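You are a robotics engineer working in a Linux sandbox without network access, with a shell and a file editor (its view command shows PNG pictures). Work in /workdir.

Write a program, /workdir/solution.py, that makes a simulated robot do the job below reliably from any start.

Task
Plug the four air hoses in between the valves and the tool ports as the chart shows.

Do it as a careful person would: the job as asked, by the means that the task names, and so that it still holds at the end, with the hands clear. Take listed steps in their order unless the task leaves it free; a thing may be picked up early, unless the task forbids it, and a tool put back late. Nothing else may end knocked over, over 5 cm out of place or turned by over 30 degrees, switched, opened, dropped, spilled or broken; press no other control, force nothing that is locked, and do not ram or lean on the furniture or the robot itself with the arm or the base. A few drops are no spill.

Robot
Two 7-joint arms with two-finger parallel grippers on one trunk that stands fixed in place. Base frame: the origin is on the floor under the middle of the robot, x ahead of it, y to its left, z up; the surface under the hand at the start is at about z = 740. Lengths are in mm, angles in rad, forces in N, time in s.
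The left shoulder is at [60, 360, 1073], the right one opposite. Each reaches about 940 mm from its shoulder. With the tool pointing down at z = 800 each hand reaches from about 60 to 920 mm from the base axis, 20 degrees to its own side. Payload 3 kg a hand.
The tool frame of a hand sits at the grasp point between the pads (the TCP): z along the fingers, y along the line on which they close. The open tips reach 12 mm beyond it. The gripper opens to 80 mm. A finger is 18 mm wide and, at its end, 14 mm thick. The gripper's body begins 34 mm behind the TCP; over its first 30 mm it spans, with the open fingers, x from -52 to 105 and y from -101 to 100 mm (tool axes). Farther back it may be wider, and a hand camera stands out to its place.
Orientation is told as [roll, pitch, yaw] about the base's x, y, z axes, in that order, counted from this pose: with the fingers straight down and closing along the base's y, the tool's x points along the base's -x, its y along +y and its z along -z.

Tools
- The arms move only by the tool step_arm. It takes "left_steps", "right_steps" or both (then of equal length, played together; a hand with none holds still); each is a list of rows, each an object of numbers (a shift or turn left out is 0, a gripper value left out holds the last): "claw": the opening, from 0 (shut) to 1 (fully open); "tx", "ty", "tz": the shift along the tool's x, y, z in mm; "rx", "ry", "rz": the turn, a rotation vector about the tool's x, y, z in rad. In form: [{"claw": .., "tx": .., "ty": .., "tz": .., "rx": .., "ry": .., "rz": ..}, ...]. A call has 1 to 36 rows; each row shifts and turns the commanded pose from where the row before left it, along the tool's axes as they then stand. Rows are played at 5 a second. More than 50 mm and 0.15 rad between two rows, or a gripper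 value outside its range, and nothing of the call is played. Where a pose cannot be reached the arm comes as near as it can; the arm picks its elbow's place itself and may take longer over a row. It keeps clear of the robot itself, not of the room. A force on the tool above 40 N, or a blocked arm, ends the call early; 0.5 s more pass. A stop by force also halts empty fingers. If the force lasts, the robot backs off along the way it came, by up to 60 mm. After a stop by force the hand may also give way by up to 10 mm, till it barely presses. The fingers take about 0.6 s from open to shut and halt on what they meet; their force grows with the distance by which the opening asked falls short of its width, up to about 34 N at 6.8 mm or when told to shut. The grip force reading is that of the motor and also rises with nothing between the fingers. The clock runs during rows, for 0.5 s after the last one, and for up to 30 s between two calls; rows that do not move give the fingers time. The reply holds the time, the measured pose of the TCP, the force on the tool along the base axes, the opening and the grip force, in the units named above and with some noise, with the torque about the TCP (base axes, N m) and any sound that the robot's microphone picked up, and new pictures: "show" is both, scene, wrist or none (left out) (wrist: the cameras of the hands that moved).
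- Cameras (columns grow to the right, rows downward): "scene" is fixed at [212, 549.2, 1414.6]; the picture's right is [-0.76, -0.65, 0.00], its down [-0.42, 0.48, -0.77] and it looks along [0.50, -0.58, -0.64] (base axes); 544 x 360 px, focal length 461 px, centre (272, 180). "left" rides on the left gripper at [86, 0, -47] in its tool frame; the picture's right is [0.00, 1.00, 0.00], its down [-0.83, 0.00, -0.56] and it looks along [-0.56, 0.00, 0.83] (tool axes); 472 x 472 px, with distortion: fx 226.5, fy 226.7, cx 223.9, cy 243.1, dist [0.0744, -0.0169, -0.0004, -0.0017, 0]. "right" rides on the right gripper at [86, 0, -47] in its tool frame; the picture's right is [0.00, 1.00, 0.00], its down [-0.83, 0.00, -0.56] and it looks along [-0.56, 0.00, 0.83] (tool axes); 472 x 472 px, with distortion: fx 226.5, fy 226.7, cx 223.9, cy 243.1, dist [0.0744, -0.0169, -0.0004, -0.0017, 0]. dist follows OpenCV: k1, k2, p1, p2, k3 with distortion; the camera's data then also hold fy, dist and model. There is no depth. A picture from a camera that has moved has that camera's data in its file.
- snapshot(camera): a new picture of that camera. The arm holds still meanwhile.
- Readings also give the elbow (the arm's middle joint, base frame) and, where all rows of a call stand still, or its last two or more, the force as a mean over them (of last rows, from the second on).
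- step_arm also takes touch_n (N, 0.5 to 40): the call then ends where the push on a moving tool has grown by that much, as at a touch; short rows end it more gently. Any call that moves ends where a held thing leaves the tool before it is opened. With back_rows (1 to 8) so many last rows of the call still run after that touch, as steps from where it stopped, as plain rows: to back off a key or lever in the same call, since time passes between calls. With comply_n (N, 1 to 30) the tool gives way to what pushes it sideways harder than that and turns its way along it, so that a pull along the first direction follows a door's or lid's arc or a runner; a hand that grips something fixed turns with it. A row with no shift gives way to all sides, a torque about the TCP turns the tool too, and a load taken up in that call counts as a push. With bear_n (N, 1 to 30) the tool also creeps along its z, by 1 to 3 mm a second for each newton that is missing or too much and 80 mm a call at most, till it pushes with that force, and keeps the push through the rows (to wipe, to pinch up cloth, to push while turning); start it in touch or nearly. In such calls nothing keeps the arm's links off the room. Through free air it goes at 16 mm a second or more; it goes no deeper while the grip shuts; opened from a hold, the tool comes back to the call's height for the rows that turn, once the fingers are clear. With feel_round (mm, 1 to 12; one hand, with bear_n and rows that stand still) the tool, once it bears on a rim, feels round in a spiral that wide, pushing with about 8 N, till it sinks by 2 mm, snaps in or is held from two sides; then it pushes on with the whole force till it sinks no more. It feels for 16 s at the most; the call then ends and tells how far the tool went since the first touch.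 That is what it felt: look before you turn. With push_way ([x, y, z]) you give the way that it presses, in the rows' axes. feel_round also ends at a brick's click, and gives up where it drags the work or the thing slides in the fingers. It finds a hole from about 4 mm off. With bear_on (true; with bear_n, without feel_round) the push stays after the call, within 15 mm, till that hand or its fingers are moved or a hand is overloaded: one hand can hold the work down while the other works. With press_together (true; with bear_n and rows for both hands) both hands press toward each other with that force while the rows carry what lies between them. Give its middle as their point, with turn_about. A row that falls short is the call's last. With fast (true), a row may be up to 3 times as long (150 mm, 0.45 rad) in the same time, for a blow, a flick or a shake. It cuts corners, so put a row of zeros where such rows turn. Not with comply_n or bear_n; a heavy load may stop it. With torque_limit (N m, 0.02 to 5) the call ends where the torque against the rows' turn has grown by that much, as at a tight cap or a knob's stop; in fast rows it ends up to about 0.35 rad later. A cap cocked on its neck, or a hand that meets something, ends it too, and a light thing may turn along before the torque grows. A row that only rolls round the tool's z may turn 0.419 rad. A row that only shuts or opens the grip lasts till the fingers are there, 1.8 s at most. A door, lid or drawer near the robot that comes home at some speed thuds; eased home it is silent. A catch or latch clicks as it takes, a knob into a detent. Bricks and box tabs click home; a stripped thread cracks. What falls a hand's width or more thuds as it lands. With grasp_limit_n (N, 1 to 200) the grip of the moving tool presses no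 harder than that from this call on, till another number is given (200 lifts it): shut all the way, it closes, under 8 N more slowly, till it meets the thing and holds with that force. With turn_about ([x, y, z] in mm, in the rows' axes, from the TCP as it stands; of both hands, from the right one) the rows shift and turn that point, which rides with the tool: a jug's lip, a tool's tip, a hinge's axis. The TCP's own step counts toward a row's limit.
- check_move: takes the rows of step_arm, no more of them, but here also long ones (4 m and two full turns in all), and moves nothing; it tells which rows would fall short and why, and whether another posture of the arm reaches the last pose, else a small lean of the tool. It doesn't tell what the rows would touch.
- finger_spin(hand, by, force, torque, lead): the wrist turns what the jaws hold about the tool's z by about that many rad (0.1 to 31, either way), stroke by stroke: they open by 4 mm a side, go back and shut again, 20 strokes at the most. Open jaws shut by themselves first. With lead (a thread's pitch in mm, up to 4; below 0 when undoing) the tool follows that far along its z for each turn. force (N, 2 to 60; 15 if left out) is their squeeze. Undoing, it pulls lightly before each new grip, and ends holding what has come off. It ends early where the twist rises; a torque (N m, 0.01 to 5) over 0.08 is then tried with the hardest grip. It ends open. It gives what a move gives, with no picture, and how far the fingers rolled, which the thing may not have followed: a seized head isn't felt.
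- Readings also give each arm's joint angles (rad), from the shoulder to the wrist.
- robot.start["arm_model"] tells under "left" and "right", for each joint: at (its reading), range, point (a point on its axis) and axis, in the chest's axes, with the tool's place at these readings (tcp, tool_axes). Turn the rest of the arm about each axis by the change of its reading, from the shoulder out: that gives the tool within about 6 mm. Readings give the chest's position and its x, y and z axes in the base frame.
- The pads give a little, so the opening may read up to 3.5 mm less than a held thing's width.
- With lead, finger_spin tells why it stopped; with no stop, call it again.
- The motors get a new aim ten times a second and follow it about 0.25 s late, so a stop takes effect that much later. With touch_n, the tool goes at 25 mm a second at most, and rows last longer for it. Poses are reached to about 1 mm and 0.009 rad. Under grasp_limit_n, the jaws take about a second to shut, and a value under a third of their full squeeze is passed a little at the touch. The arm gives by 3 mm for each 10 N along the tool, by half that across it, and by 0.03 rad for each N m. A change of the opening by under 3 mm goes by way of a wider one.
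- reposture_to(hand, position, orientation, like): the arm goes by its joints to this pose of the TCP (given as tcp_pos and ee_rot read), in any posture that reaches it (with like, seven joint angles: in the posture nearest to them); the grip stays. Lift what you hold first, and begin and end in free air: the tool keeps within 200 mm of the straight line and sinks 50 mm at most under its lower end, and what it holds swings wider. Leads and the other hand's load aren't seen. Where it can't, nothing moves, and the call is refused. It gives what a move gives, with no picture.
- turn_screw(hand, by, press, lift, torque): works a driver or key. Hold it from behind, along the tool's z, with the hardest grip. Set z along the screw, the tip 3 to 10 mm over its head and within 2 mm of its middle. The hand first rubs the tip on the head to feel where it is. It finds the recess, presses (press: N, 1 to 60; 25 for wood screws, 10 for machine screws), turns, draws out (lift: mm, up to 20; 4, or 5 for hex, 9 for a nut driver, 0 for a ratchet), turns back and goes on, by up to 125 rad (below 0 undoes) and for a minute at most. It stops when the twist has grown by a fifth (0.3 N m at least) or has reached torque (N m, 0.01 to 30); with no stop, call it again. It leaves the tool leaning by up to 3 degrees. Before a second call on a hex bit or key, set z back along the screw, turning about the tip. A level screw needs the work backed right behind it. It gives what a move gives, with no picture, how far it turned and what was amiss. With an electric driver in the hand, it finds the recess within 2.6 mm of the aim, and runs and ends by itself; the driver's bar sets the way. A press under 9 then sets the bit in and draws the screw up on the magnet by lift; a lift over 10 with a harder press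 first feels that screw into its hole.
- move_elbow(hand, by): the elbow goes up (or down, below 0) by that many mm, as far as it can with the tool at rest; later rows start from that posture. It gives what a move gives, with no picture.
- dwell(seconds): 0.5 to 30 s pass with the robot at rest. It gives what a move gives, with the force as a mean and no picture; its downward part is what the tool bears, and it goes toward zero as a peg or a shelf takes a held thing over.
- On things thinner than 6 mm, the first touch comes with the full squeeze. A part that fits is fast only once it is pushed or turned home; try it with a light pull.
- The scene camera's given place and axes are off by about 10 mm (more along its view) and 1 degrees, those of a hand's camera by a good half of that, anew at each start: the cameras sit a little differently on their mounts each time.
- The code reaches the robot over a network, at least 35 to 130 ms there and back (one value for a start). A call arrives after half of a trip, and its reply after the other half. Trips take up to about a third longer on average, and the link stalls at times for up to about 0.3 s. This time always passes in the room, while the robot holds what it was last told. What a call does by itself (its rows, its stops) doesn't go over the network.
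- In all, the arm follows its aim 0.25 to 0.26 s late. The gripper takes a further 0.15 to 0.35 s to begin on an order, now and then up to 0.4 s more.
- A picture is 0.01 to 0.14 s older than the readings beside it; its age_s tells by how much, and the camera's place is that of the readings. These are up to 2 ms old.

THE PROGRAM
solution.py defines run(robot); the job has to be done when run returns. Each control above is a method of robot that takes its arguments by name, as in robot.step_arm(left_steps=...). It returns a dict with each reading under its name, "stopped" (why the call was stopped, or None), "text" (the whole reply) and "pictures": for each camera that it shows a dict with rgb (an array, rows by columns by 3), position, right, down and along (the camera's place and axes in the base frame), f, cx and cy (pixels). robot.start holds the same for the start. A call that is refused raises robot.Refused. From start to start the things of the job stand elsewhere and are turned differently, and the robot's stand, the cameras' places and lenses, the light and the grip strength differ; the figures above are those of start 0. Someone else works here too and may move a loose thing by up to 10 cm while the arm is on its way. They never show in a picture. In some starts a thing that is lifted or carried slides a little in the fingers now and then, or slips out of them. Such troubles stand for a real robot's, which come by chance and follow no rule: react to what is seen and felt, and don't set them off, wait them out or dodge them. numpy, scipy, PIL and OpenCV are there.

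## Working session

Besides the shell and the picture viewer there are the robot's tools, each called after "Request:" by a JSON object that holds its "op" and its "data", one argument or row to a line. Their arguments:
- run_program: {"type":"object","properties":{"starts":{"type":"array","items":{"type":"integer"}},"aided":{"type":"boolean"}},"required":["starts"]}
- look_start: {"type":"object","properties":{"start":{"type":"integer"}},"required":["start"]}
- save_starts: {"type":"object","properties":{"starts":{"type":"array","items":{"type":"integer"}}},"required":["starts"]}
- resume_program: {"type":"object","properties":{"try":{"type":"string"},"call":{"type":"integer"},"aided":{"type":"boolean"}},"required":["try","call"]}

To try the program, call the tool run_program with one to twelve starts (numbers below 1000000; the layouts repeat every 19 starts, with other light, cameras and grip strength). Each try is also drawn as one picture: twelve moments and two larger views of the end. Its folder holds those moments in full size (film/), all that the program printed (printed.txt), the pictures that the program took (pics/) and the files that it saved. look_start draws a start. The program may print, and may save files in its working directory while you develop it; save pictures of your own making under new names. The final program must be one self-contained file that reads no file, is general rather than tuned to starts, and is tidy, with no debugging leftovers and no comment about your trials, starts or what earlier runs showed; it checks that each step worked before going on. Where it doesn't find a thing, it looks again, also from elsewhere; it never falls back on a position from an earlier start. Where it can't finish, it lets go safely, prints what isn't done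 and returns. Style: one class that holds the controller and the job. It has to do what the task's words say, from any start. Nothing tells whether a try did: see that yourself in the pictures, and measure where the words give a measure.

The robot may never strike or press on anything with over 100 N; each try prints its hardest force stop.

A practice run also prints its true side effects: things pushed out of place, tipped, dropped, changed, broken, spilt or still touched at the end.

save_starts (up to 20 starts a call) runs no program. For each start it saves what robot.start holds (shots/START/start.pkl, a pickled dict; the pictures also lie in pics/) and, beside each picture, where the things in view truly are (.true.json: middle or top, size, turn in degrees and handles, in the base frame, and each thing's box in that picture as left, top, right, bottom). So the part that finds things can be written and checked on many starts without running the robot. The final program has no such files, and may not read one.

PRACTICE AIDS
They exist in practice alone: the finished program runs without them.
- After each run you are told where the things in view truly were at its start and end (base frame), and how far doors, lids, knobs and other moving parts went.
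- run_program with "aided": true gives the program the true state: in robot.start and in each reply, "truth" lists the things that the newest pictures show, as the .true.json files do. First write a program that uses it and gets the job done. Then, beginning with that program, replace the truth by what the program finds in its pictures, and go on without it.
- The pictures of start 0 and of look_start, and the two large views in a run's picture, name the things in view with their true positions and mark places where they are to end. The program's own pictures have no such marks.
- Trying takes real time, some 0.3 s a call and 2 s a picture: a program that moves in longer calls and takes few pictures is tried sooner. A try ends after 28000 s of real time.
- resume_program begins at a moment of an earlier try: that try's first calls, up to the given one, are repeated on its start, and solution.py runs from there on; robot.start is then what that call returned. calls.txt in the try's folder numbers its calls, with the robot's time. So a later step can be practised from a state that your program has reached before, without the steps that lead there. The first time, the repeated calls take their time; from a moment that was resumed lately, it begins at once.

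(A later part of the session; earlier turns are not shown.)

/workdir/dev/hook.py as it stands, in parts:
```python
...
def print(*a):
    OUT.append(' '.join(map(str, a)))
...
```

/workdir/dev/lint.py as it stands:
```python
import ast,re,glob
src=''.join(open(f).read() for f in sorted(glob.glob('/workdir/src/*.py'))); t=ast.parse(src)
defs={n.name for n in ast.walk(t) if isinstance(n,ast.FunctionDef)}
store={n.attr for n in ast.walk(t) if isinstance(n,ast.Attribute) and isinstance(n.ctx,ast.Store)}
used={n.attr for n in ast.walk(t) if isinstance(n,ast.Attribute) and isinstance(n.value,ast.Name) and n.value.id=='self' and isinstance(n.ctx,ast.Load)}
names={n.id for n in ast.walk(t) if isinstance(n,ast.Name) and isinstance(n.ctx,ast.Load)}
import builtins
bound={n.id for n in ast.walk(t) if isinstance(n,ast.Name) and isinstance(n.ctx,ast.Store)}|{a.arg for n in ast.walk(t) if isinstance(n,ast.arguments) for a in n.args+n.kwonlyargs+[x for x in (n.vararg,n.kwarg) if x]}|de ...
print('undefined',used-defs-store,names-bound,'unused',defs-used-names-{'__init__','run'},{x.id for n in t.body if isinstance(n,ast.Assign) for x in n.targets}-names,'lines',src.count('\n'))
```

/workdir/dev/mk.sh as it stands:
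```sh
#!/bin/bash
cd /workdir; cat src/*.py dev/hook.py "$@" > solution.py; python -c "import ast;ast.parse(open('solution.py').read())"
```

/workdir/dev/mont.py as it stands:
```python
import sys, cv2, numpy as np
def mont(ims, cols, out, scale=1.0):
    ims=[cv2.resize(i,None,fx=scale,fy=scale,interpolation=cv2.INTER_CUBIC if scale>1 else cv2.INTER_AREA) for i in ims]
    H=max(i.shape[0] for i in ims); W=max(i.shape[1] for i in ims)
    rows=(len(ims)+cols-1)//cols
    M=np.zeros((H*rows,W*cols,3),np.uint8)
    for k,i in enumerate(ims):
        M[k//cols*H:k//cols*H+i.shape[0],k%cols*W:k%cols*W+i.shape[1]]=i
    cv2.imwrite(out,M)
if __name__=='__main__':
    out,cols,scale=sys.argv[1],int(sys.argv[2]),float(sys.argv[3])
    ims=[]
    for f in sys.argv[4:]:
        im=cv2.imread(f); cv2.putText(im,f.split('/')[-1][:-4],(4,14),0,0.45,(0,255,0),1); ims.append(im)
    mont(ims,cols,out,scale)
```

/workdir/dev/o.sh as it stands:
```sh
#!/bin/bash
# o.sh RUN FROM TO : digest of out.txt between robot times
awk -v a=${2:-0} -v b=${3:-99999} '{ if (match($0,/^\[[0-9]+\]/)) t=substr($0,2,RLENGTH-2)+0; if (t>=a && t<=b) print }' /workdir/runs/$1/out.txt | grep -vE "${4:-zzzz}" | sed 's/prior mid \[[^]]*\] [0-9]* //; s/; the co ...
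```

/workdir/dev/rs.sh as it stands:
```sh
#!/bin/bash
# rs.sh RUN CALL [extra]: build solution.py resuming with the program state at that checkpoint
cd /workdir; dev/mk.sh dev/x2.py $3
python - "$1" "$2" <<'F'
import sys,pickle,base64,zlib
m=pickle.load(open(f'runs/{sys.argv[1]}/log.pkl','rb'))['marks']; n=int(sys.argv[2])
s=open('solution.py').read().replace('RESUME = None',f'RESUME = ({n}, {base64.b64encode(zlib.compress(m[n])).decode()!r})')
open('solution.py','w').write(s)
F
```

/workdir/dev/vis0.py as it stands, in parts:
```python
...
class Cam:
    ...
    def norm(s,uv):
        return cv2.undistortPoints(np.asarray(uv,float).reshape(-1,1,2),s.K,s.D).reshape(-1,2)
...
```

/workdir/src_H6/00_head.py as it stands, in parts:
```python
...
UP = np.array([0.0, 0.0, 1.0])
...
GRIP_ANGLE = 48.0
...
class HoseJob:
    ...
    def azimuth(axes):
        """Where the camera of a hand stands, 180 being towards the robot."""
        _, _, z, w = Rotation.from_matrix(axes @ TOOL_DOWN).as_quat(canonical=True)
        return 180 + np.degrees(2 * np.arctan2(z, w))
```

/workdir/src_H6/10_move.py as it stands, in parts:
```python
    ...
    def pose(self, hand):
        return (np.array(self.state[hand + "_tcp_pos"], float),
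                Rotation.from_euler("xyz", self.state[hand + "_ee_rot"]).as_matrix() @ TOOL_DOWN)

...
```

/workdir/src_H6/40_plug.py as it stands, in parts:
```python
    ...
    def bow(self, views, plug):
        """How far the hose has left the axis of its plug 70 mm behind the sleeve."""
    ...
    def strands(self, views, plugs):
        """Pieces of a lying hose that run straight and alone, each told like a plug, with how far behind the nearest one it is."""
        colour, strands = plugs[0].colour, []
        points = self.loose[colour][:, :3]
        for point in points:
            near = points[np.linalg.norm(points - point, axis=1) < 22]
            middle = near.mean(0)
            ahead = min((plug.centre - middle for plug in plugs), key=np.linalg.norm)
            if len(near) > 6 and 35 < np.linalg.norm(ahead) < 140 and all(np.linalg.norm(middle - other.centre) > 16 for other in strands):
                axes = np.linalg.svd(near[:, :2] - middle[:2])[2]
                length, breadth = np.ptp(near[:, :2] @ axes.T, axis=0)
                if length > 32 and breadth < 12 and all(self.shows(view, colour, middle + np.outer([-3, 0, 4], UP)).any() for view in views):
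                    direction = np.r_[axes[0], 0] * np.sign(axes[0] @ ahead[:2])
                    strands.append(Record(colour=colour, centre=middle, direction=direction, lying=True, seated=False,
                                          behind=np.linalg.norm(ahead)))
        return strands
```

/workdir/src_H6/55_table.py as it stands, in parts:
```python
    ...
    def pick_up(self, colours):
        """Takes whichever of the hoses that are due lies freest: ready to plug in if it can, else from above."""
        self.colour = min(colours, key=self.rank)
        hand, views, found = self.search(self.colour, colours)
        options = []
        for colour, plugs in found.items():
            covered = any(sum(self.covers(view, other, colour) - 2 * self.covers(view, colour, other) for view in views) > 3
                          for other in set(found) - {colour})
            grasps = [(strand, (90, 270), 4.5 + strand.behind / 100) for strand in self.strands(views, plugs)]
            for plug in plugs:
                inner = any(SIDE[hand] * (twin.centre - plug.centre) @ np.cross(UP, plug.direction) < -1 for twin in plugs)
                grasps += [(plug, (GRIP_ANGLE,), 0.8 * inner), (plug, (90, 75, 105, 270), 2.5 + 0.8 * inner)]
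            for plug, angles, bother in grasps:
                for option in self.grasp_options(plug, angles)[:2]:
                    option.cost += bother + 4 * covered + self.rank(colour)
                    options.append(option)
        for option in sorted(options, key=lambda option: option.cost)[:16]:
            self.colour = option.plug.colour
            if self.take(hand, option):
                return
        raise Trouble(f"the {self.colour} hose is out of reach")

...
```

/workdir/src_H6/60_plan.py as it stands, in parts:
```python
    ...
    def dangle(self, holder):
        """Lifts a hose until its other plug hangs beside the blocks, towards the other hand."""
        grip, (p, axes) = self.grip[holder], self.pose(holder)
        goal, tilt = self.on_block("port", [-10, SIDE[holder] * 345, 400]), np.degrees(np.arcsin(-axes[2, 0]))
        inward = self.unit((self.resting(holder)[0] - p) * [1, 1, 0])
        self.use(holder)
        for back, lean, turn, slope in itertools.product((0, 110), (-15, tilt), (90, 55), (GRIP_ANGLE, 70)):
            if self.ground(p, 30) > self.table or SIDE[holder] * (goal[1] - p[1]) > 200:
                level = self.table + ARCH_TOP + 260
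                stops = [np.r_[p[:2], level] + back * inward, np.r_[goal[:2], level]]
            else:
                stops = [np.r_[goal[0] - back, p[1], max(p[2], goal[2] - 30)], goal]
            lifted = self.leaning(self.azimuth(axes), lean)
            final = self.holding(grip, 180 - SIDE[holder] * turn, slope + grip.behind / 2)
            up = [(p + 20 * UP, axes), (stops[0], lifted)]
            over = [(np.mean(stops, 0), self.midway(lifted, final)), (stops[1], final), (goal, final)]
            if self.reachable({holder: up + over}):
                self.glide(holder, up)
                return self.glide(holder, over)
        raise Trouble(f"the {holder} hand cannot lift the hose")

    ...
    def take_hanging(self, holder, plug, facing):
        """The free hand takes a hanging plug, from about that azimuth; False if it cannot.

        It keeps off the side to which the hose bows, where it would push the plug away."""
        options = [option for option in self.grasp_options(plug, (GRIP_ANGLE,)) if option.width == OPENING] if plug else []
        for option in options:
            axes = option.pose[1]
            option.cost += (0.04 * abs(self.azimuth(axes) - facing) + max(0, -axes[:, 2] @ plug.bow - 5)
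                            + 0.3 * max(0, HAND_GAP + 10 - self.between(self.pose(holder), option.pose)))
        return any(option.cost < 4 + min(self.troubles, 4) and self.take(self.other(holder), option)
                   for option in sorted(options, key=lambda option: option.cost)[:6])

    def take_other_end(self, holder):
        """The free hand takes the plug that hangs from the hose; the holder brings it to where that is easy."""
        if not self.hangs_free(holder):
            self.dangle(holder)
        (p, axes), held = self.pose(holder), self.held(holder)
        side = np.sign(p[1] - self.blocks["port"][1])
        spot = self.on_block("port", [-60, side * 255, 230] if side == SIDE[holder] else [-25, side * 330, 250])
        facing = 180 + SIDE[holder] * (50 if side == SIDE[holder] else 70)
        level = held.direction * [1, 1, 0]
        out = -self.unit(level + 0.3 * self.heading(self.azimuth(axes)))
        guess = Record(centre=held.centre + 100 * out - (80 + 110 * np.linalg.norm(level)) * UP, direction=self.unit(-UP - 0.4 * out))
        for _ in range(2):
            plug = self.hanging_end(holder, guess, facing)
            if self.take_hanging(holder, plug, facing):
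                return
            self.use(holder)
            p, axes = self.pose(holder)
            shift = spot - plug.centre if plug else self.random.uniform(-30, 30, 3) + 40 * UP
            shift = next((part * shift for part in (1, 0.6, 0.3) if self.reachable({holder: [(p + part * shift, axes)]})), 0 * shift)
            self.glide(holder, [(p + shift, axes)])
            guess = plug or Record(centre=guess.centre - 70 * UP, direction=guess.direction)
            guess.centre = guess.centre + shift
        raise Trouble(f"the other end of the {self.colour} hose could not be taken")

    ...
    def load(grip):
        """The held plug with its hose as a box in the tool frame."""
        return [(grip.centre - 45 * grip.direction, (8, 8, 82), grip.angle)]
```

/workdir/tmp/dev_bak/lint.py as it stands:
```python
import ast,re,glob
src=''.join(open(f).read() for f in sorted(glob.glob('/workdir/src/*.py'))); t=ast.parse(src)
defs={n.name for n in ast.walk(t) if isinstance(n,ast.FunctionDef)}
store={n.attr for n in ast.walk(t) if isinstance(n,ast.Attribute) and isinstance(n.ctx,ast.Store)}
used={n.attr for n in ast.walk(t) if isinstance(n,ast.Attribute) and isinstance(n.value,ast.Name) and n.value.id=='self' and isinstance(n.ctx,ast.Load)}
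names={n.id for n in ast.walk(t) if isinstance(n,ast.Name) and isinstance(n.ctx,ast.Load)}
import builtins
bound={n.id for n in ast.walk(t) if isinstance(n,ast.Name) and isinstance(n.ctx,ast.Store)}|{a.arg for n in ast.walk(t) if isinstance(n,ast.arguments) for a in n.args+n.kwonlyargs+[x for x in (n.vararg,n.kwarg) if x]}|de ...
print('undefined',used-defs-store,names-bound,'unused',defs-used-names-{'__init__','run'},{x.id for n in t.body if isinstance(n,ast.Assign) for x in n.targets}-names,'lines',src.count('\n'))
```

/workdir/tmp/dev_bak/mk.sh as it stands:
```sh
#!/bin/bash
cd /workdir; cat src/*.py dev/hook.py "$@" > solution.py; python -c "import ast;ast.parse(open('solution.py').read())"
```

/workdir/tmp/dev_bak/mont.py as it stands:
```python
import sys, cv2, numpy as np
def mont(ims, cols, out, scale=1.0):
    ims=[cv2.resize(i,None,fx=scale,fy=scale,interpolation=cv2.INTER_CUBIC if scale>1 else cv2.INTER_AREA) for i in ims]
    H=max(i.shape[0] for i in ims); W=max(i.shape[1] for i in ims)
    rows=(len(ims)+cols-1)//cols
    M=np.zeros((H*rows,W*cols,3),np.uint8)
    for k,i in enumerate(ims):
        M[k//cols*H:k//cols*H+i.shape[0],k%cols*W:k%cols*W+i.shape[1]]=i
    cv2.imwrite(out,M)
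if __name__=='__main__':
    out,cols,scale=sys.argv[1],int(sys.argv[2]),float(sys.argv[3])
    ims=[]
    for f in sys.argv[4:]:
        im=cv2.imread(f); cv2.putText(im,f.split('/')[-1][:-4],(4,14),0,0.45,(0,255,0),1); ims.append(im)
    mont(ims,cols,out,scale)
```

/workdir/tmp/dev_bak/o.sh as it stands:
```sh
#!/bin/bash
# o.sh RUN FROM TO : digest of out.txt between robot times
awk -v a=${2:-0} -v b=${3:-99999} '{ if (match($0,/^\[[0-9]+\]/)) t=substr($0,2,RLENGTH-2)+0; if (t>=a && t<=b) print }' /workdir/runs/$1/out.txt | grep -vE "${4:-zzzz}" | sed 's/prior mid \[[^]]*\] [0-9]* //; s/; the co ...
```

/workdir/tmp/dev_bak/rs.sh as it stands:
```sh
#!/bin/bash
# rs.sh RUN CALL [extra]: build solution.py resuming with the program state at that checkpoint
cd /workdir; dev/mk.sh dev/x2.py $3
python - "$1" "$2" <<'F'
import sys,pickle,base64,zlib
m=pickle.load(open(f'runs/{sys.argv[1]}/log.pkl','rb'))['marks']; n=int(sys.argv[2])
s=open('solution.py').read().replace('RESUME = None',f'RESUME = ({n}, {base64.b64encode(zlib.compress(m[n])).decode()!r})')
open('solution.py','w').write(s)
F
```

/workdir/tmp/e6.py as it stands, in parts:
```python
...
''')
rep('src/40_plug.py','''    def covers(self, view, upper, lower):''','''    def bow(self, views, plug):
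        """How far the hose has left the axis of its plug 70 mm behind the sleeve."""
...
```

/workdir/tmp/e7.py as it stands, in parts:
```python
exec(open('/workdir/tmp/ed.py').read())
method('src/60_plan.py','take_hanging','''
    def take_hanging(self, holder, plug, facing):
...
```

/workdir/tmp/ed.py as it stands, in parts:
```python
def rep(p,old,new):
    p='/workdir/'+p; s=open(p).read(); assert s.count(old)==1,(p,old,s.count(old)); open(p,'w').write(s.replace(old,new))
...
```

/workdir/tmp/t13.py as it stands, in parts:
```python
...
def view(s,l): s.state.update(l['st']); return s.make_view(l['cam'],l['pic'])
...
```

View /workdir/runs/049_start13/film.png

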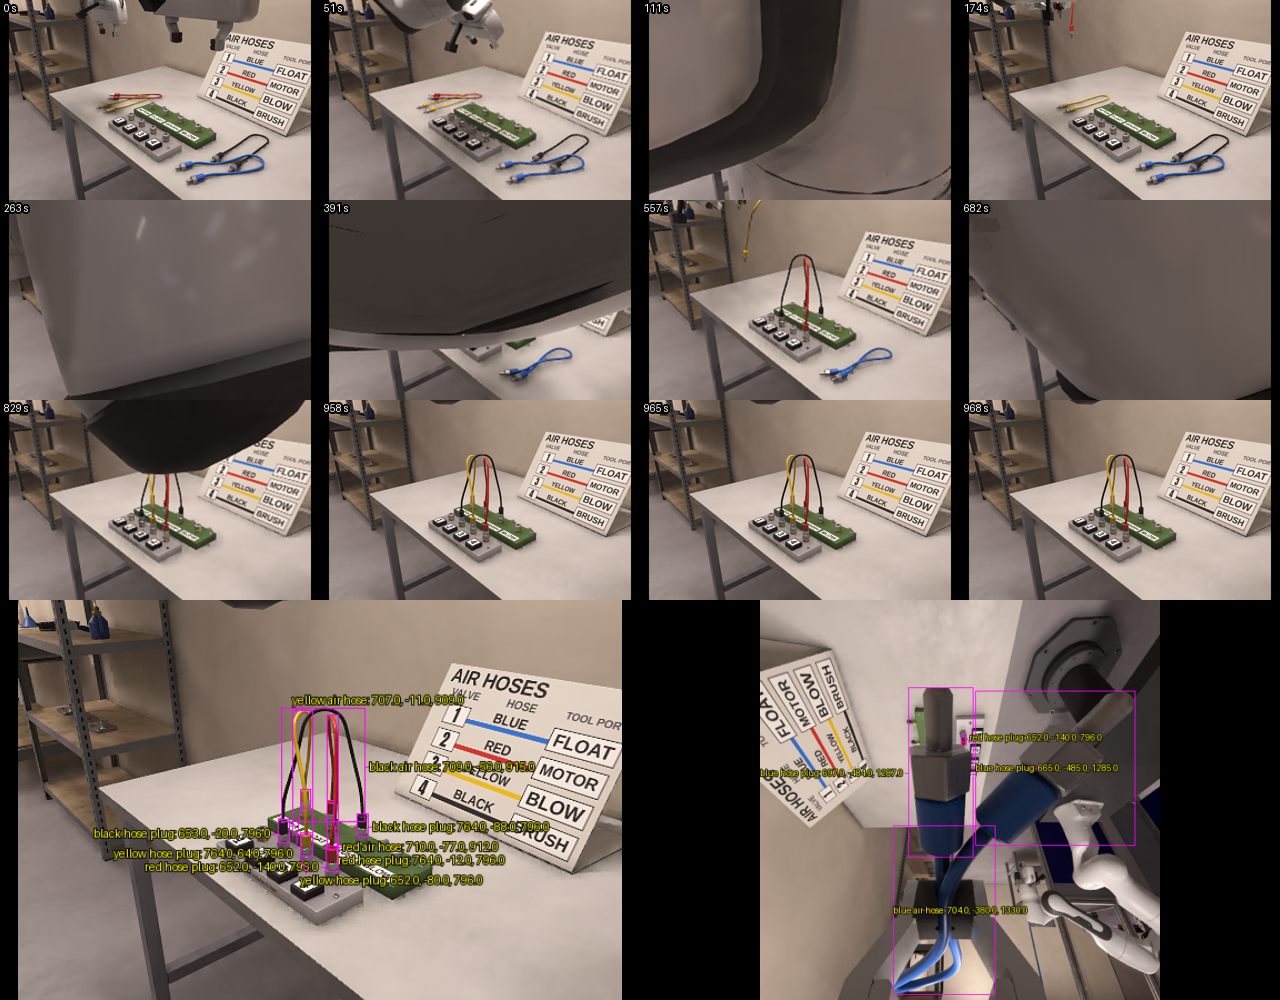

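```bash
cd /workdir && grep -v "unreachable [a-z]" runs/049_start11/out.txt | grep -B5 -A6 "out of reach" | cut -c1-170; echo; grep -v "unreachable [a-z]" runs/049_start17/out.txt | grep -B3 -A4 "A FORCE" | cut -c1-220;  echo; grep -v "unreachable [a-z]" runs/049_start10/out.txt | grep -B5 -A5 "could not be taken" | cut -c1-170; echo; grep -v "unreachable [a-z]" runs/048_start118/out.txt | grep -B5 -A5 "could not be taken" | cut -c1-170
```

```text
[232]     left {'bear_n': 24} [644.7 -77.5 810.9] F [-4.8, 4.8, 22.5] snap 
[237]     left {'bear_n': 3} [644.9 -77.5 811.2] F [-0.1, 0.3, -3.0]  
[239]     left {'bear_n': 24} [644.8 -77.4 810.8] F [-6.7, 5.8, 24.9]  
[246] SEATED ('valve', 2) True [796.0]
[246] == red held [] seated 2 call 188
Trouble: the left hand did not get to its goal (out of reach)
[252] RECOVER {'left': 26.9, 'right': 27.0}
[253] == blue held [] seated 2 call 194
[289] REST left [367. 421. 943.] 175 try 14 (array([ 367.,  421., 1040.]), False) miss 0
[298] scan right -320 True [26, 27] {'blu>bla': 2, 'bla>blu': 32} blue 768,-406,748/206/0.66 745,-354,749/204/0.66 black 604,-361,747/148/0.75 633,-313,747/151/0.74
[298] take right blue [ 772. -405.  755.] az 206 tilt 41 w 21.0 angle 48.0 behind 0 cost 7.0 unreachable
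[298] take right blue [ 772. -405.  755.] az 206 tilt 41 w 26.0 angle 48.0 behind 0 cost 7.2 unreachable

[842] take left yellow [686. 174. 755.] az 185 tilt 41 w 36.0 angle 48.0 behind 0 cost 11.2 unreachable
[842] take left yellow [686. 174. 755.] az 185 tilt 41 w 26.0 angle 48.0 behind 0 cost 12.0 unreachable
[842] take left yellow [686. 174. 753.] az 185 tilt 1 w 36.0 angle 90 behind 0 cost 13.5
A FORCE step_arm 602 856.6 {} stopped in row 1 (left hand): the force on the tool passed its limit at 40 N (th [686.0, 174.2, 752.4] [290.3, -579.9, 970.2]
[857]     left {} [686.  174.2 752.4] F [-0.7, 0.0, 1.8]  the force on the tool passed its limit at 40 N (the readings are from after the 
[859] == yellow held ['left'] seated 6 call 604
[863] SLIP {'left': (array([696.4, 172.7, 902.8]), 0.0, [-0.4, 0.4, 1.3])} stopped in row 16 (left hand): the held thing left the tool; the commanded pose is now the measured one snap
Trouble: the yellow plug slipped in the left hand

[160] == yellow held ['left', 'right'] seated 0 call 147
[169] handed over {'left': array([ 724.,  376., 1110.]), 'right': array([ 646.,  186., 1129.])}
[169] == yellow held ['right'] seated 0 call 153
[182] hanging [ 647.  186. 1130.] waited 5 #[25, 26, 27] off [-121.  -14.   10.] [ 605.  243. 1042.] dir 308 14 0.68 [([604.0, 242.0, 1042.0], 15)]
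[218] hanging [ 746.  219. 1065.] waited 13 #[31, 32, 33] off [ 1. -1.  1.] [704. 277. 978.] dir 309 14 0.66 [([704.0, 276.0, 978.0], 14)]
Trouble: the other end of the yellow hose could not be taken
[228] RECOVER {'left': 35.7, 'right': 14.6}
[228] == yellow held ['right'] seated 0 call 202
[259] hanging [ 712. -396. 1140.] waited 5 #[35, 36, 37] off [-49.  -6.  -5.] [ 664. -305.  953.] dir 273 21 0.7 [([663.0, -306.0, 952.0], 22)]
[259] take left yellow [ 660. -294.  967.] az 136 tilt 66 w 36.0 angle 48.0 behind 0 cost 1.3
[273] == yellow held ['right', 'left'] seated 0 call 242

[474] == yellow held ['left', 'right'] seated 4 call 346
[482] handed over {'left': array([ 725.,  378., 1094.]), 'right': array([ 644.,  185., 1130.])}
[482] == yellow held ['right'] seated 4 call 351
[495] hanging [ 644.  186. 1130.] waited 5 #[48, 49, 50] off [-104.  -41.   41.] [ 618.  219. 1074.] dir 316 17 0.73 [([617.0, 218.0, 1073.0], 17)]
[524] hanging [ 730.  244. 1034.] waited 5 #[52, 53, 54] off [-1. -2.  1.] [702. 275. 978.] dir 316 16 0.71 [([701.0, 275.0, 978.0], 17)]
Trouble: the other end of the yellow hose could not be taken
[533] RECOVER {'left': 36.6, 'right': 15.2}
[533] == yellow held ['right'] seated 4 call 394
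[563] hanging [ 716. -396. 1140.] waited 5 #[56, 57, 58] off [-37.  -8.  18.] [ 680. -306.  976.] dir 281 25 0.72 [([679.0, -306.0, 976.0], 26)]
[563] take left yellow [ 675. -295.  989.] az 135 tilt 71 w 36.0 angle 48.0 behind 0 cost 1.6
[576] == yellow held ['right', 'left'] seated 4 call 435
```

```bash
cd /workdir && cat > tmp/e8.py <<'E'
exec(open('/workdir/tmp/ed.py').read())
rep('src/60_plan.py','itertools.product((0, 110), (-15, tilt), (90, 55), (GRIP_ANGLE, 70))','itertools.product((0, 110, 220), (-15, tilt), (90, 55), (GRIP_ANGLE, 70))')
rep('src/60_plan.py','np.r_[goal[0] - back, p[1], max(p[2], goal[2] - 30)]','np.r_[goal[0] - back, p[1], goal[2] - 30]')
rep('src/60_plan.py','up = [(p + 20 * UP, axes), (stops[0], lifted)]','up = [(p + 20 * (p[2] < self.table + 200) * UP, axes), (stops[0], lifted)]')
rep('src/60_plan.py','self.random.uniform(-30, 30, 3) + 40 * UP','self.random.uniform(-30, 30, 3) + (self.table + 440 - p[2]) * UP')
rep('src/55_table.py','''            grasps = [(strand, (90, 270), 4.5 + strand.behind / 100) for strand in self.strands(views, plugs)]
''','''            grasps = [(strand, (90, 270), 4.5 + strand.behind / 100 + 5 * strand.double) for strand in self.strands(views, plugs)]
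''')
rep('src/40_plug.py','''                    strands.append(Record(colour=colour, centre=middle, direction=direction, lying=True, seated=False,
                                          behind=np.linalg.norm(ahead)))
''','''                    legs = sum(np.linalg.norm(np.cross(middle - plug.centre, plug.direction)) < 25 for plug in plugs)
                    strands.append(Record(colour=colour, centre=middle, direction=direction, lying=True, seated=False,
                                          behind=np.linalg.norm(ahead), double=legs > 1))
''')
rep('src/40_plug.py','''        """Pieces of a lying hose that run straight and alone, each told like a plug, with how far behind the nearest one it is."""''',
'''        """Pieces of a lying hose that run straight and alone, each told like a plug.

        With each goes how far behind the nearest plug it is, and whether both legs of the hose may run there."""''')
E
python tmp/e8.py; python dev/lint.py; cat > tmp/t22.py <<'E'
exec(open('/workdir/tmp/t13.py').read().split("if __name__")[0])
s,L=load('049_start13'); V=[view(s,L[i]) for i in (64,65)]; s.seated=L[65]['seated']
s.chart={c:{'valve':i,'port':j} for c,i,j in (('blue',0,3),('red',3,1),('yellow',2,0),('black',1,2))}
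s.look=lambda *a,**k: V
s.side['blue']='right'
s.take=lambda h,o: print(o.pose[0],round(s.azimuth(o.pose[1])),o.angle,o.width,round(o.plug.behind),getattr(o.plug,'double',''),round(o.cost,1))
try: s.pick_up(['blue'])
except Trouble: pass
E
python tmp/t22.py; grep "==" runs/049_start13/out.txt | tail -14 | head -6
```

```text
undefined set() set() unused set() set() lines 1392
[ 754. -323.  752.] 154 90 26.0 122 False 17.0
[ 757. -285.  752.] 188 90 26.0 125 False 17.0
[ 769. -330.  752.] 156 90 26.0 138 False 17.1
[ 754. -323.  752.] 154 90 18.0 122 False 17.8
[ 757. -285.  752.] 188 90 18.0 125 False 17.8
[ 769. -330.  752.] 156 90 18.0 138 False 17.9
[ 738. -315.  752.] 157 90 18.0 105 False 18.1
[ 738. -315.  752.] 157 90 26.0 105 False 18.6
[ 740. -288.  752.] 190 90 18.0 107 False 18.7
[ 740. -288.  752.] 190 90 26.0 107 False 19.1
[ 675. -300.  752.] 184 90 26.0 41 True 21.2
[ 675. -300.  752.] 184 90 18.0 41 True 22.0
[ 634. -304.  756.] 179 90 21.0 0  23.2
[ 634. -304.  757.] 179 48.0 26.0 0  23.6
[ 634. -304.  756.] 179 90 26.0 0  23.6
[ 634. -304.  757.] 179 48.0 36.0 0  24.0
[534] == yellow held ['left'] seated 4 call 435
[579] == yellow held ['left', 'right'] seated 4 call 465
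[615] == yellow held ['right'] seated 5 call 481
[647] == yellow held [] seated 6 call 501
[668] == blue held ['right'] seated 6 call 523
[786] == blue held ['right'] seated 6 call 628
```

```bash
cd /workdir && dev/rs.sh 049_start13 523 && echo ok
```

```text
ok
```

Request:
{"op": "resume_program", "data": {
  "try": "049_start13",
  "call": 523,
  "aided": true
}}

```text
start 13: the program ran to its end; ended at 1340 s after 503 calls; force stops 0; side effects: none; picture: runs/050_start13/film.png
truly, at the start (base frame, mm): blue air hose middle [722.0, -325.0, 746.0]; blue hose plug middle [621.0, -246.0, 748.0], turned -106.0 degrees; blue hose plug middle [606.0, -300.0, 748.0], turned -106.0 degrees; red air hose middle [831.0, 226.0, 746.0]; red hose plug middle [747.0, 315.0, 748.0], turned -124.0 degrees; red hose plug middle [723.0, 284.0, 749.0], turned -130.0 degrees; yellow air hose middle [768.0, 215.0, 744.0]; yellow hose plug middle [646.0, 242.0, 748.0], turned -90.0 degrees; yellow hose plug middle [647.0, 186.0, 748.0], turned -90.0 degrees; black air hose middle [837.0, -301.0, 744.0]; black hose plug middle [715.0, -279.0, 748.0], turned -87.0 degrees; black hose plug middle [717.0, -335.0, 748.0], turned -87.0 degrees
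truly, at the end (base frame, mm): blue air hose middle [702.0, -54.0, 901.0]; blue hose plug middle [764.0, -164.0, 796.0], turned 124.0 degrees; blue hose plug middle [652.0, 39.0, 796.0], turned 55.0 degrees; red air hose middle [698.0, -77.0, 910.0]; red hose plug middle [764.0, -12.0, 796.0], turned -104.0 degrees; red hose plug middle [652.0, -140.0, 796.0], turned -119.0 degrees; yellow air hose middle [717.0, -14.0, 908.0]; yellow hose plug middle [764.0, 64.0, 796.0], turned -170.0 degrees; yellow hose plug middle [652.0, -80.0, 796.0], turned 178.0 degrees; black air hose middle [718.0, -55.0, 914.0]; black hose plug middle [764.0, -88.0, 796.0], turned 143.0 degrees; black hose plug middle [652.0, -20.0, 796.0], turned 130.0 degrees
seated 8 ['the other end of the blue hose could not be taken', 'the other end of the blue hose could not be taken', 'the other end of the blue hose could not be taken', 'the fingers missed the blue plug', 'the fingers missed the blue plug', 'real 1265 calls 212 checks 111 views 73']
```

```bash
cd /workdir && dev/o.sh 050_start13 0 9999 "unreachable [a-z]|File|\^|~|bear_n|held #|RECOVER|plug_in|==" | cut -c1-170 | head -40
```

```text
[713] hanging NOT FOUND [ 713. -395. 1140.] 0 6 [([684, -446, 1103], 134, 58), ([715, -446, 1110], 170, 65)]
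[731] REST left [ 507. -313. 1082.] 185 try 2 (array([ 560., 450., 1070.]), True) miss 1
[762] hanging NOT FOUND [ 720. -409. 1153.] 6 12 [([691, -461, 1116], 134, 59), ([722, -461, 1122], 170, 65)]
[779] REST left [ 518. -328. 1024.] 185 try 2 (array([ 560., 450., 1070.]), True) miss 1
Trouble: the other end of the blue hose could not be taken
[813] hanging NOT FOUND [ 745. -412. 1201.] 12 18 [([716, -464, 1165], 135, 60), ([747, -464, 1171], 170, 65)]
[855] hanging NOT FOUND [ 754. -404. 1165.] 18 24 [([726, -455, 1129], 135, 60), ([757, -455, 1134], 169, 65)]
Trouble: the other end of the blue hose could not be taken
[903] hanging NOT FOUND [ 741. -382. 1184.] 24 30 [([712, -434, 1148], 135, 60), ([743, -433, 1154], 169, 65)]
[948] hanging NOT FOUND [ 718. -370. 1152.] 30 37 [([690, -422, 1115], 134, 59), ([720, -421, 1121], 169, 64)]
[965] REST left [ 512. -291. 1024.] 185 try 2 (array([ 560., 450., 1070.]), True) miss 1
Trouble: the other end of the blue hose could not be taken
[999] scan right -320 True [37, 38] {} blue 655,-440,749/234/0.48 677,-433,753/270/0.44
[999] take right blue [ 707. -323. 752.] az 247 tilt 0 w 26 angle 90 behind 111 cost 17.3
[1044] hanging [ 713. -396. 1140.] waited 5 #[41, 42, 43] off [ -15. -133. -16.] [ 699. -438. 918.] dir 269 18 0.61 [([730, -532, 1133], 65), ([699, -438, 917], 17)]
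[1044] take left blue [ 696. -428. 932.] az 124 tilt 64 w 36 angle 48 behind 0 cost 2.8 unreachable
[1044] take left blue [ 694. -429. 933.] az 146 tilt 60 w 36 angle 48 behind 0 cost 3 unreachable
[1044] take left blue [ 693. -431. 933.] az 168 tilt 56 w 36 angle 48 behind 0 cost 3.1 unreachable
[1044] take left blue [ 695. -429. 932.] az 135 tilt 62 w 36 angle 48 behind 0 cost 3.1 unreachable
[1044] take left blue [ 693. -430. 933.] az 157 tilt 58 w 36 angle 48 behind 0 cost 3.2 unreachable
[1044] take left blue [ 692. -433. 934.] az 188 tilt 50 w 36 angle 48 behind 0 cost 3.3 unreachable
[1078] hanging [ 675. -268. 1180.] waited 5 #[45, 46, 47] off [-1. -0. 0.] [ 662. -310. 958.] dir 272 17 0.68 [([694, -403, 1173], 65), ([662, -310, 958], 18)]
[1078] take left blue [ 657. -301. 973.] az 146 tilt 61 w 36 angle 48 behind 0 cost 2.8
Trouble: the fingers missed the blue plug
[1119] hanging [ 675. -268. 1180.] waited 9 #[51, 52, 53] off [ -14. -133. -16.] [ 662. -310. 958.] dir 270 17 0.64 [([694, -402, 1173], 65), ([662, -309, 958], 19)]
[1119] take left blue [ 657. -300. 973.] az 135 tilt 62 w 36 angle 48 behind 0 cost 2.9
Trouble: the fingers missed the blue plug
[1157] hanging [ 675. -268. 1180.] waited 9 #[57, 58, 59] off [ -14. -133. -16.] [ 662. -310. 958.] dir 270 18 0.64 [([694, -403, 1173], 65), ([662, -310, 958], 19)]
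[1157] take left blue [ 656. -303. 974.] az 168 tilt 56 w 36 angle 48 behind 0 cost 3
[1182] handed over {'left': array([ 642., -286., 1130.]), 'right': array([ 722., -476., 1109.])}
[1200] hanging [ 642. -286. 1130.] waited 9 #[63, 64, 65] off [-67. -16. -46.] [ 648. -374. 988.] dir 126 21 0.75 [([649, -374, 988], 22)]
[1200] take right blue [ 649. -385. 1003.] az 240 tilt 61 w 36 angle 48 behind 0 cost 1
[1225] carried left [(('valve', 0), 110), (('port', 3), 260)] gap 200
[1260] SEATED ('valve', 0) True [796]
[1294] SEATED ('port', 3) True [796]
[1334] inspect 69 73 red:0.33/0 red:0.42/0.5 bla:0.31/0 bla:0.37/0 yel:0.36/0 yel:0.32/0.5 blu:0.37/0 blu:0.39/0
All four hoses are plugged in.
[1340] END
real 1265 calls 212 checks 111 views 73
```

```bash
cd /workdir && python dev/lint.py && rm -rf src_H6 && cp -r src src_H6 && cat > tmp/t23.py <<'E'
exec(open('/workdir/tmp/t13.py').read().split("if __name__")[0])
import os
rows=[]
for d in sorted(glob.glob('/workdir/runs/050_*')+glob.glob('/workdir/runs/04[0589]_*')):
    run=os.path.basename(d); s,L=load(run); lines=open(d+'/out.txt').read().split('\n'); col=None
    for n,l in enumerate(lines):
        m=re.match(r'\[\d+\] == (\w+)',l)
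        if m: col=m.group(1)
        m=re.match(r'\[(\d+)\] hanging \[.*#\[([\d, ]+)\] off \[.*?\] \[(.*?)\] dir (\d+) (\d+)',l)
        if not m: continue
        nxt=[x for x in lines[n+1:n+200] if (' take ' in x and 'unreachable' not in x) or 'hanging' in x][:1]
        if not nxt or 'hanging' in nxt[0]: continue
        res=[x for x in lines[n+1:n+200] if x.startswith('Trouble') or '==' in x][0]
        I=[int(i) for i in m.group(2).split(',')]; k=I[-1]
        while not L[k]['name'].startswith('settle'): k-=1
        V=[view(s,L[i]) for i in range(k,max(I[-1],k+2)+1)]; a,e=np.radians([float(m.group(4)),float(m.group(5))])
        dr=np.array([np.cos(a)*np.sin(e),np.sin(a)*np.sin(e),-np.cos(e)]); c=np.array([float(x) for x in m.group(3).split()])-13.5*dr
        b=s.bow(V,Record(centre=c,direction=dr,colour=col))
        j=next((i for i in range(I[-1]+1,min(len(L),I[-1]+3)) if L[i]['name'].startswith('drift')),None)
        if j is None: continue
        s.state.update(L[j]['st']); ax=s.pose(L[j]['cam'])[1]
        rows.append((round(-ax[:,2]@b,1),round(ax[:,1]@b,1),run,m.group(1),col,res[9:35] if res[0]=='T' else ''))
rows.sort(reverse=True); print(len(rows))
for r in rows[:16]+[r for r in rows[16:] if r[-1]]: print(*r)
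E
python tmp/t23.py
```

```text
undefined set() set() unused set() set() lines 1392
248
8.8 -2.4 040_start20 567 yellow the fingers missed the yel
8.3 -4.3 040_start20 497 yellow the fingers missed the yel
7.8 -1.8 040_start20 530 yellow the fingers missed the yel
7.7 2.7 050_start13 1119 blue the fingers missed the blu
6.6 6.4 050_start13 1157 blue 
6.6 0.5 049_start11 849 black 
6.3 4.6 050_start13 1078 blue the fingers missed the blu
6.1 5.0 040_start18 577 yellow 
5.2 -5.1 048_start114 221 blue 
4.9 12.1 049_start17 200 blue 
4.8 -8.4 049_start17 347 blue 
4.6 0.3 040_start4 359 blue 
4.3 -10.6 048_start115 487 yellow 
4.2 -2.2 049_start10 146 yellow 
4.1 -8.9 048_start134 491 yellow 
4.0 10.8 048_start112 174 blue 
```

```bash
cd /workdir && python - <<'E'
exec(open('/workdir/tmp/ed.py').read())
rep('src/60_plan.py','+ max(0, -axes[:, 2] @ plug.bow - 5)','+ 1.5 * max(0, -axes[:, 2] @ plug.bow - 4.5)')
E
cat src/*.py > tmp/final.py; awk 'length>130 {print FILENAME": "FNR": "length}' src/*.py | wc -l; awk 'length>132 {print FILENAME":"FNR": "$0}' src/*.py; grep -n "#" tmp/final.py | grep -v "# ---"
```

```text
26
src/10_move.py:26:         ends += [(plug.centre - 10 * plug.direction, -plug.direction) for plug in map(self.held, self.grip) if plug.colour == colour]
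src/10_move.py:84:         for soft, own in ((self.soft_things(plug.colour), 0), (self.loose.get(plug.colour, np.zeros((0, 5))), 6.5 if plug.behind else 10)):
src/10_move.py:176:         self.move({hand: [(row[:3], Rotation.from_quat(row[3:]).as_matrix() @ TOOL_DOWN) for row in track[1:]]}, step=48, turn=0.148)
src/10_move.py:231:         stops += [np.r_[(p + out * self.heading(self.azimuth(axes)))[:2], self.table + height] for height in (400, 300) for out in (60, 0)]
src/10_move.py:268:             if len(views) < count and abs(azimuth - 180) < 125 and self.crowding([pose], self.state[hand + "_width"], 12.0)[0] < 0.3:
src/30_survey.py:115:             down, right = np.meshgrid(np.linspace(0.06, 0.94, 36), np.linspace(0.03, 0.97, 96 if name == "port" else 36), indexing="ij")
src/40_plug.py:22:         edges = centres[:, None] + s[:, None] * directions[:, None] + t[:, None] * across[:, None] + rim[..., None] * towards[:, None]
src/40_plug.py:154:             if len(near) > 6 and 35 < np.linalg.norm(ahead) < 140 and all(np.linalg.norm(middle - other.centre) > 16 for other in strands):
src/40_plug.py:157:                 if length > 32 and breadth < 12 and all(self.shows(view, colour, middle + np.outer([-3, 0, 4], UP)).any() for view in views):
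src/50_hands.py:62:             self.move({hand: [(self.pose(hand)[0] + (1.2 if plug.behind else 0.5 if option.angle == GRIP_ANGLE else 2.0) * UP, axes)]})
src/55_table.py:6:         views = self.look(hand, middle, [(180 - SIDE[hand] * turn, tilt, distance + further) for further in (0, 130) for turn, tilt, distance in (
src/55_table.py:10:             plugs = [plug for plug in self.find_plugs(views, colour, middle - [200, 220, -3], middle + [200, 220, 18 if lying else 90], lying)
src/60_plan.py:49:         return np.concatenate([np.c_[end + t * (bend - end), 3 + blur + 30 * t * t, 0.15 - 0.1 * t] for end in (plug.centre, held.centre)])
src/60_plan.py:56:         for turns, tilts in (((35, 50, 20), (50, 65, 35)), ((-15, 0, -30), (60, 50, 70)), ((10, 25, -5), (70, 50)), ((55, -30), (60, 35))):
src/60_plan.py:62:                 if len(clear) > 1 and plug.direction[2] < -0.3 and self.ground(plug.centre, 5) < plug.centre[2] < held.centre[2] - 35:
src/60_plan.py:93:         guess = Record(centre=held.centre + 100 * out - (80 + 110 * np.linalg.norm(level)) * UP, direction=self.unit(-UP - 0.4 * out))
src/60_plan.py:101:             shift = next((part * shift for part in (1, 0.6, 0.3) if self.reachable({holder: [(p + part * shift, axes)]})), 0 * shift)
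src/60_plan.py:137:         """The ways on which both hands take a hose up and that far back, across above the other hoses, and down to their goals (tip, azimuth)."""
src/60_plan.py:163:                     goals = {hand: (self.socket(*keys[hand]) + 25 * UP + (hand != first) * (out * self.heading(azimuth) + rise * UP), azimuth)
src/60_plan.py:187:         for _, azimuth in sorted(self.leans(hand, grip, key), key=lambda lean: lean[0] + 0.02 * abs(lean[1] - self.azimuth(self.pose(hand)[1])))[:5]:
src/70_job.py:14:             scores = self.plug_score(views, colour, self.socket(*key) + np.outer(TIP - STEM + rises, UP), np.tile(-UP, (len(rises), 1)), 1.0)
src/70_job.py:85:         while (colours := [colour for colour in COLOURS if not self.connected(colour) and self.steps[colour] < PATIENCE]) or self.doubt:
19:# The two manifolds, in mm. A block's frame sits on the table under the middle of its row of
20:# labels, x towards the sockets. "body" is the block's (x from, x to, half length), "fitting" the
21:# (x, half width, height) of the solenoid or nipple that goes with each socket.
29:# A plug is told by the middle of its sleeve and the direction of its tip.
32:# A hose keeps a bend in its middle, this far from either plug.
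34:# Its outline: (along, across, towards the eye, outward along, outward across, weight, kind).
35:# Kind 0 is an edge of the coloured part, kind 1 one of the bare metal.
49:# Where a tilted hand may lean over the blocks, 180 being towards the robot.
52:# The hand without its fingers, as boxes in the tool frame: middle, half size, turn about y.
```

```bash
cd /workdir && (python -m black --version; python -m yapf --version; python -m pyflakes --version; python -m ruff --version) 2>&1 | cut -c1-60; awk 'length>120' tmp/final.py | wc -l; awk 'length>125 && length<=132 {print FILENAME":"FNR": "$0}' src/*.py
```

```text
69
src/10_move.py:21:         return np.array([[*(plug.centre + s * plug.direction), radius, 1.0] for s, radius in ((-6, 8), (5, 8), (17, 9.5), (32, 5))])
src/10_move.py:28:         points = (1 - t) ** 3 * a + 3 * (1 - t) ** 2 * t * (a + 235 * out_a) + 3 * (1 - t) * t * t * (b + 235 * out_b) + t ** 3 * b
src/10_move.py:30:         return np.c_[points, 3 + (60 if steady else 80) * t * (1 - t), 0.05 + 0.2 * abs(2 * t - 1) ** 6 + (0 if steady else 0.07)]
src/10_move.py:64:         return min(np.linalg.norm(np.maximum(abs((local - middle) @ turn) - half, 0), axis=1).min() for middle, half, turn in boxes)
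src/10_move.py:123:             reply = self.robot.step_arm(**{hand + "_steps": some[first:first + 36] for hand, some in rows.items()}, **options)
src/30_survey.py:20:         for outline in sorted(cv2.findContours(mask, cv2.RETR_EXTERNAL, cv2.CHAIN_APPROX_NONE)[0], key=len, reverse=True)[:4]:
src/30_survey.py:118:             pictures.append(np.median([(layer - layer.mean()) / (layer.std() + 1e-6) for layer in layers], 0).astype(np.float32))
src/30_survey.py:181:                                      cv2.TM_CCOEFF_NORMED).max() for width in range(70, 104, 2) for height in range(18, 34, 2))
src/30_survey.py:219:                 self.blocks[name] = max((self.match_block(view, name, target) for view in views[::4]), key=lambda fit: fit[0])[1]
src/40_plug.py:10:                 cv2.fillConvexPoly(mask, cv2.convexHull(self.project(view, p + np.array(corners) @ axes.T).astype(np.int32)), 0)
src/40_plug.py:60:         plug = Record(colour=colour, centre=x[:3], direction=self.unit(x[3:]), views=views, lying=lying, seated=False, behind=0.0)
src/40_plug.py:82:                 votes = votes + (self.sample(self.colour_map(view, colour), pixels) * in_sight + 0.35 * (1 - in_sight)).mean(1)
src/40_plug.py:106:         shifts = np.stack(np.meshgrid(np.arange(-12, 16, 0.5), np.arange(-2, 2.1, 0.5), np.arange(-4, 4.1)), -1).reshape(-1, 3)
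src/50_hands.py:26:             poses = [(option.pose[0] - back * option.pose[1][:, 2], option.pose[1]) for option in chosen for back in (0, 22, 50)]
src/50_hands.py:104:         for axis, turn in [(axis, turn) for axis, size in (("ry", 0.09), ("rx", 0.06)) for turn in (-size, size, size, -size)]:
src/55_table.py:4:         """Looks over the table this far to the left of the blocks' middle. Returns the views and the loose plugs by colour."""
src/55_table.py:18:         """Looks where the hose was last seen, then everywhere else. Returns the hand that found it, its views and the plugs."""
src/55_table.py:40:             grasps = [(strand, (90, 270), 4.5 + strand.behind / 100 + 5 * strand.double) for strand in self.strands(views, plugs)]
src/60_plan.py:60:             for plug in self.find_plugs(views, held.colour, guess.centre - 140, guess.centre + 140) if len(views) > 2 else ():
src/60_plan.py:114:             place, azimuth, away = self.on_block("port", [-80, SIDE[giver] * 235, 390]), 180 + SIDE[giver] * 45, SIDE[giver] * 60
src/60_plan.py:131:         poses = [self.upright_pose(grip, mouth + rise * UP, azimuth) for azimuth in LEANS[hand] for rise in (-14, 25, 70, 130, 200)]
src/60_plan.py:132:         crowded = self.crowding(poses, 27.0, 2.0, held=grip.colour) + 0.1 * self.crowding(poses, 27.0, 12.0, held=grip.colour)
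src/70_job.py:25:         leans = sorted((cost + self.chance(), hand, azimuth) for hand in HANDS for cost, azimuth in self.leans(hand, grip, key))
```

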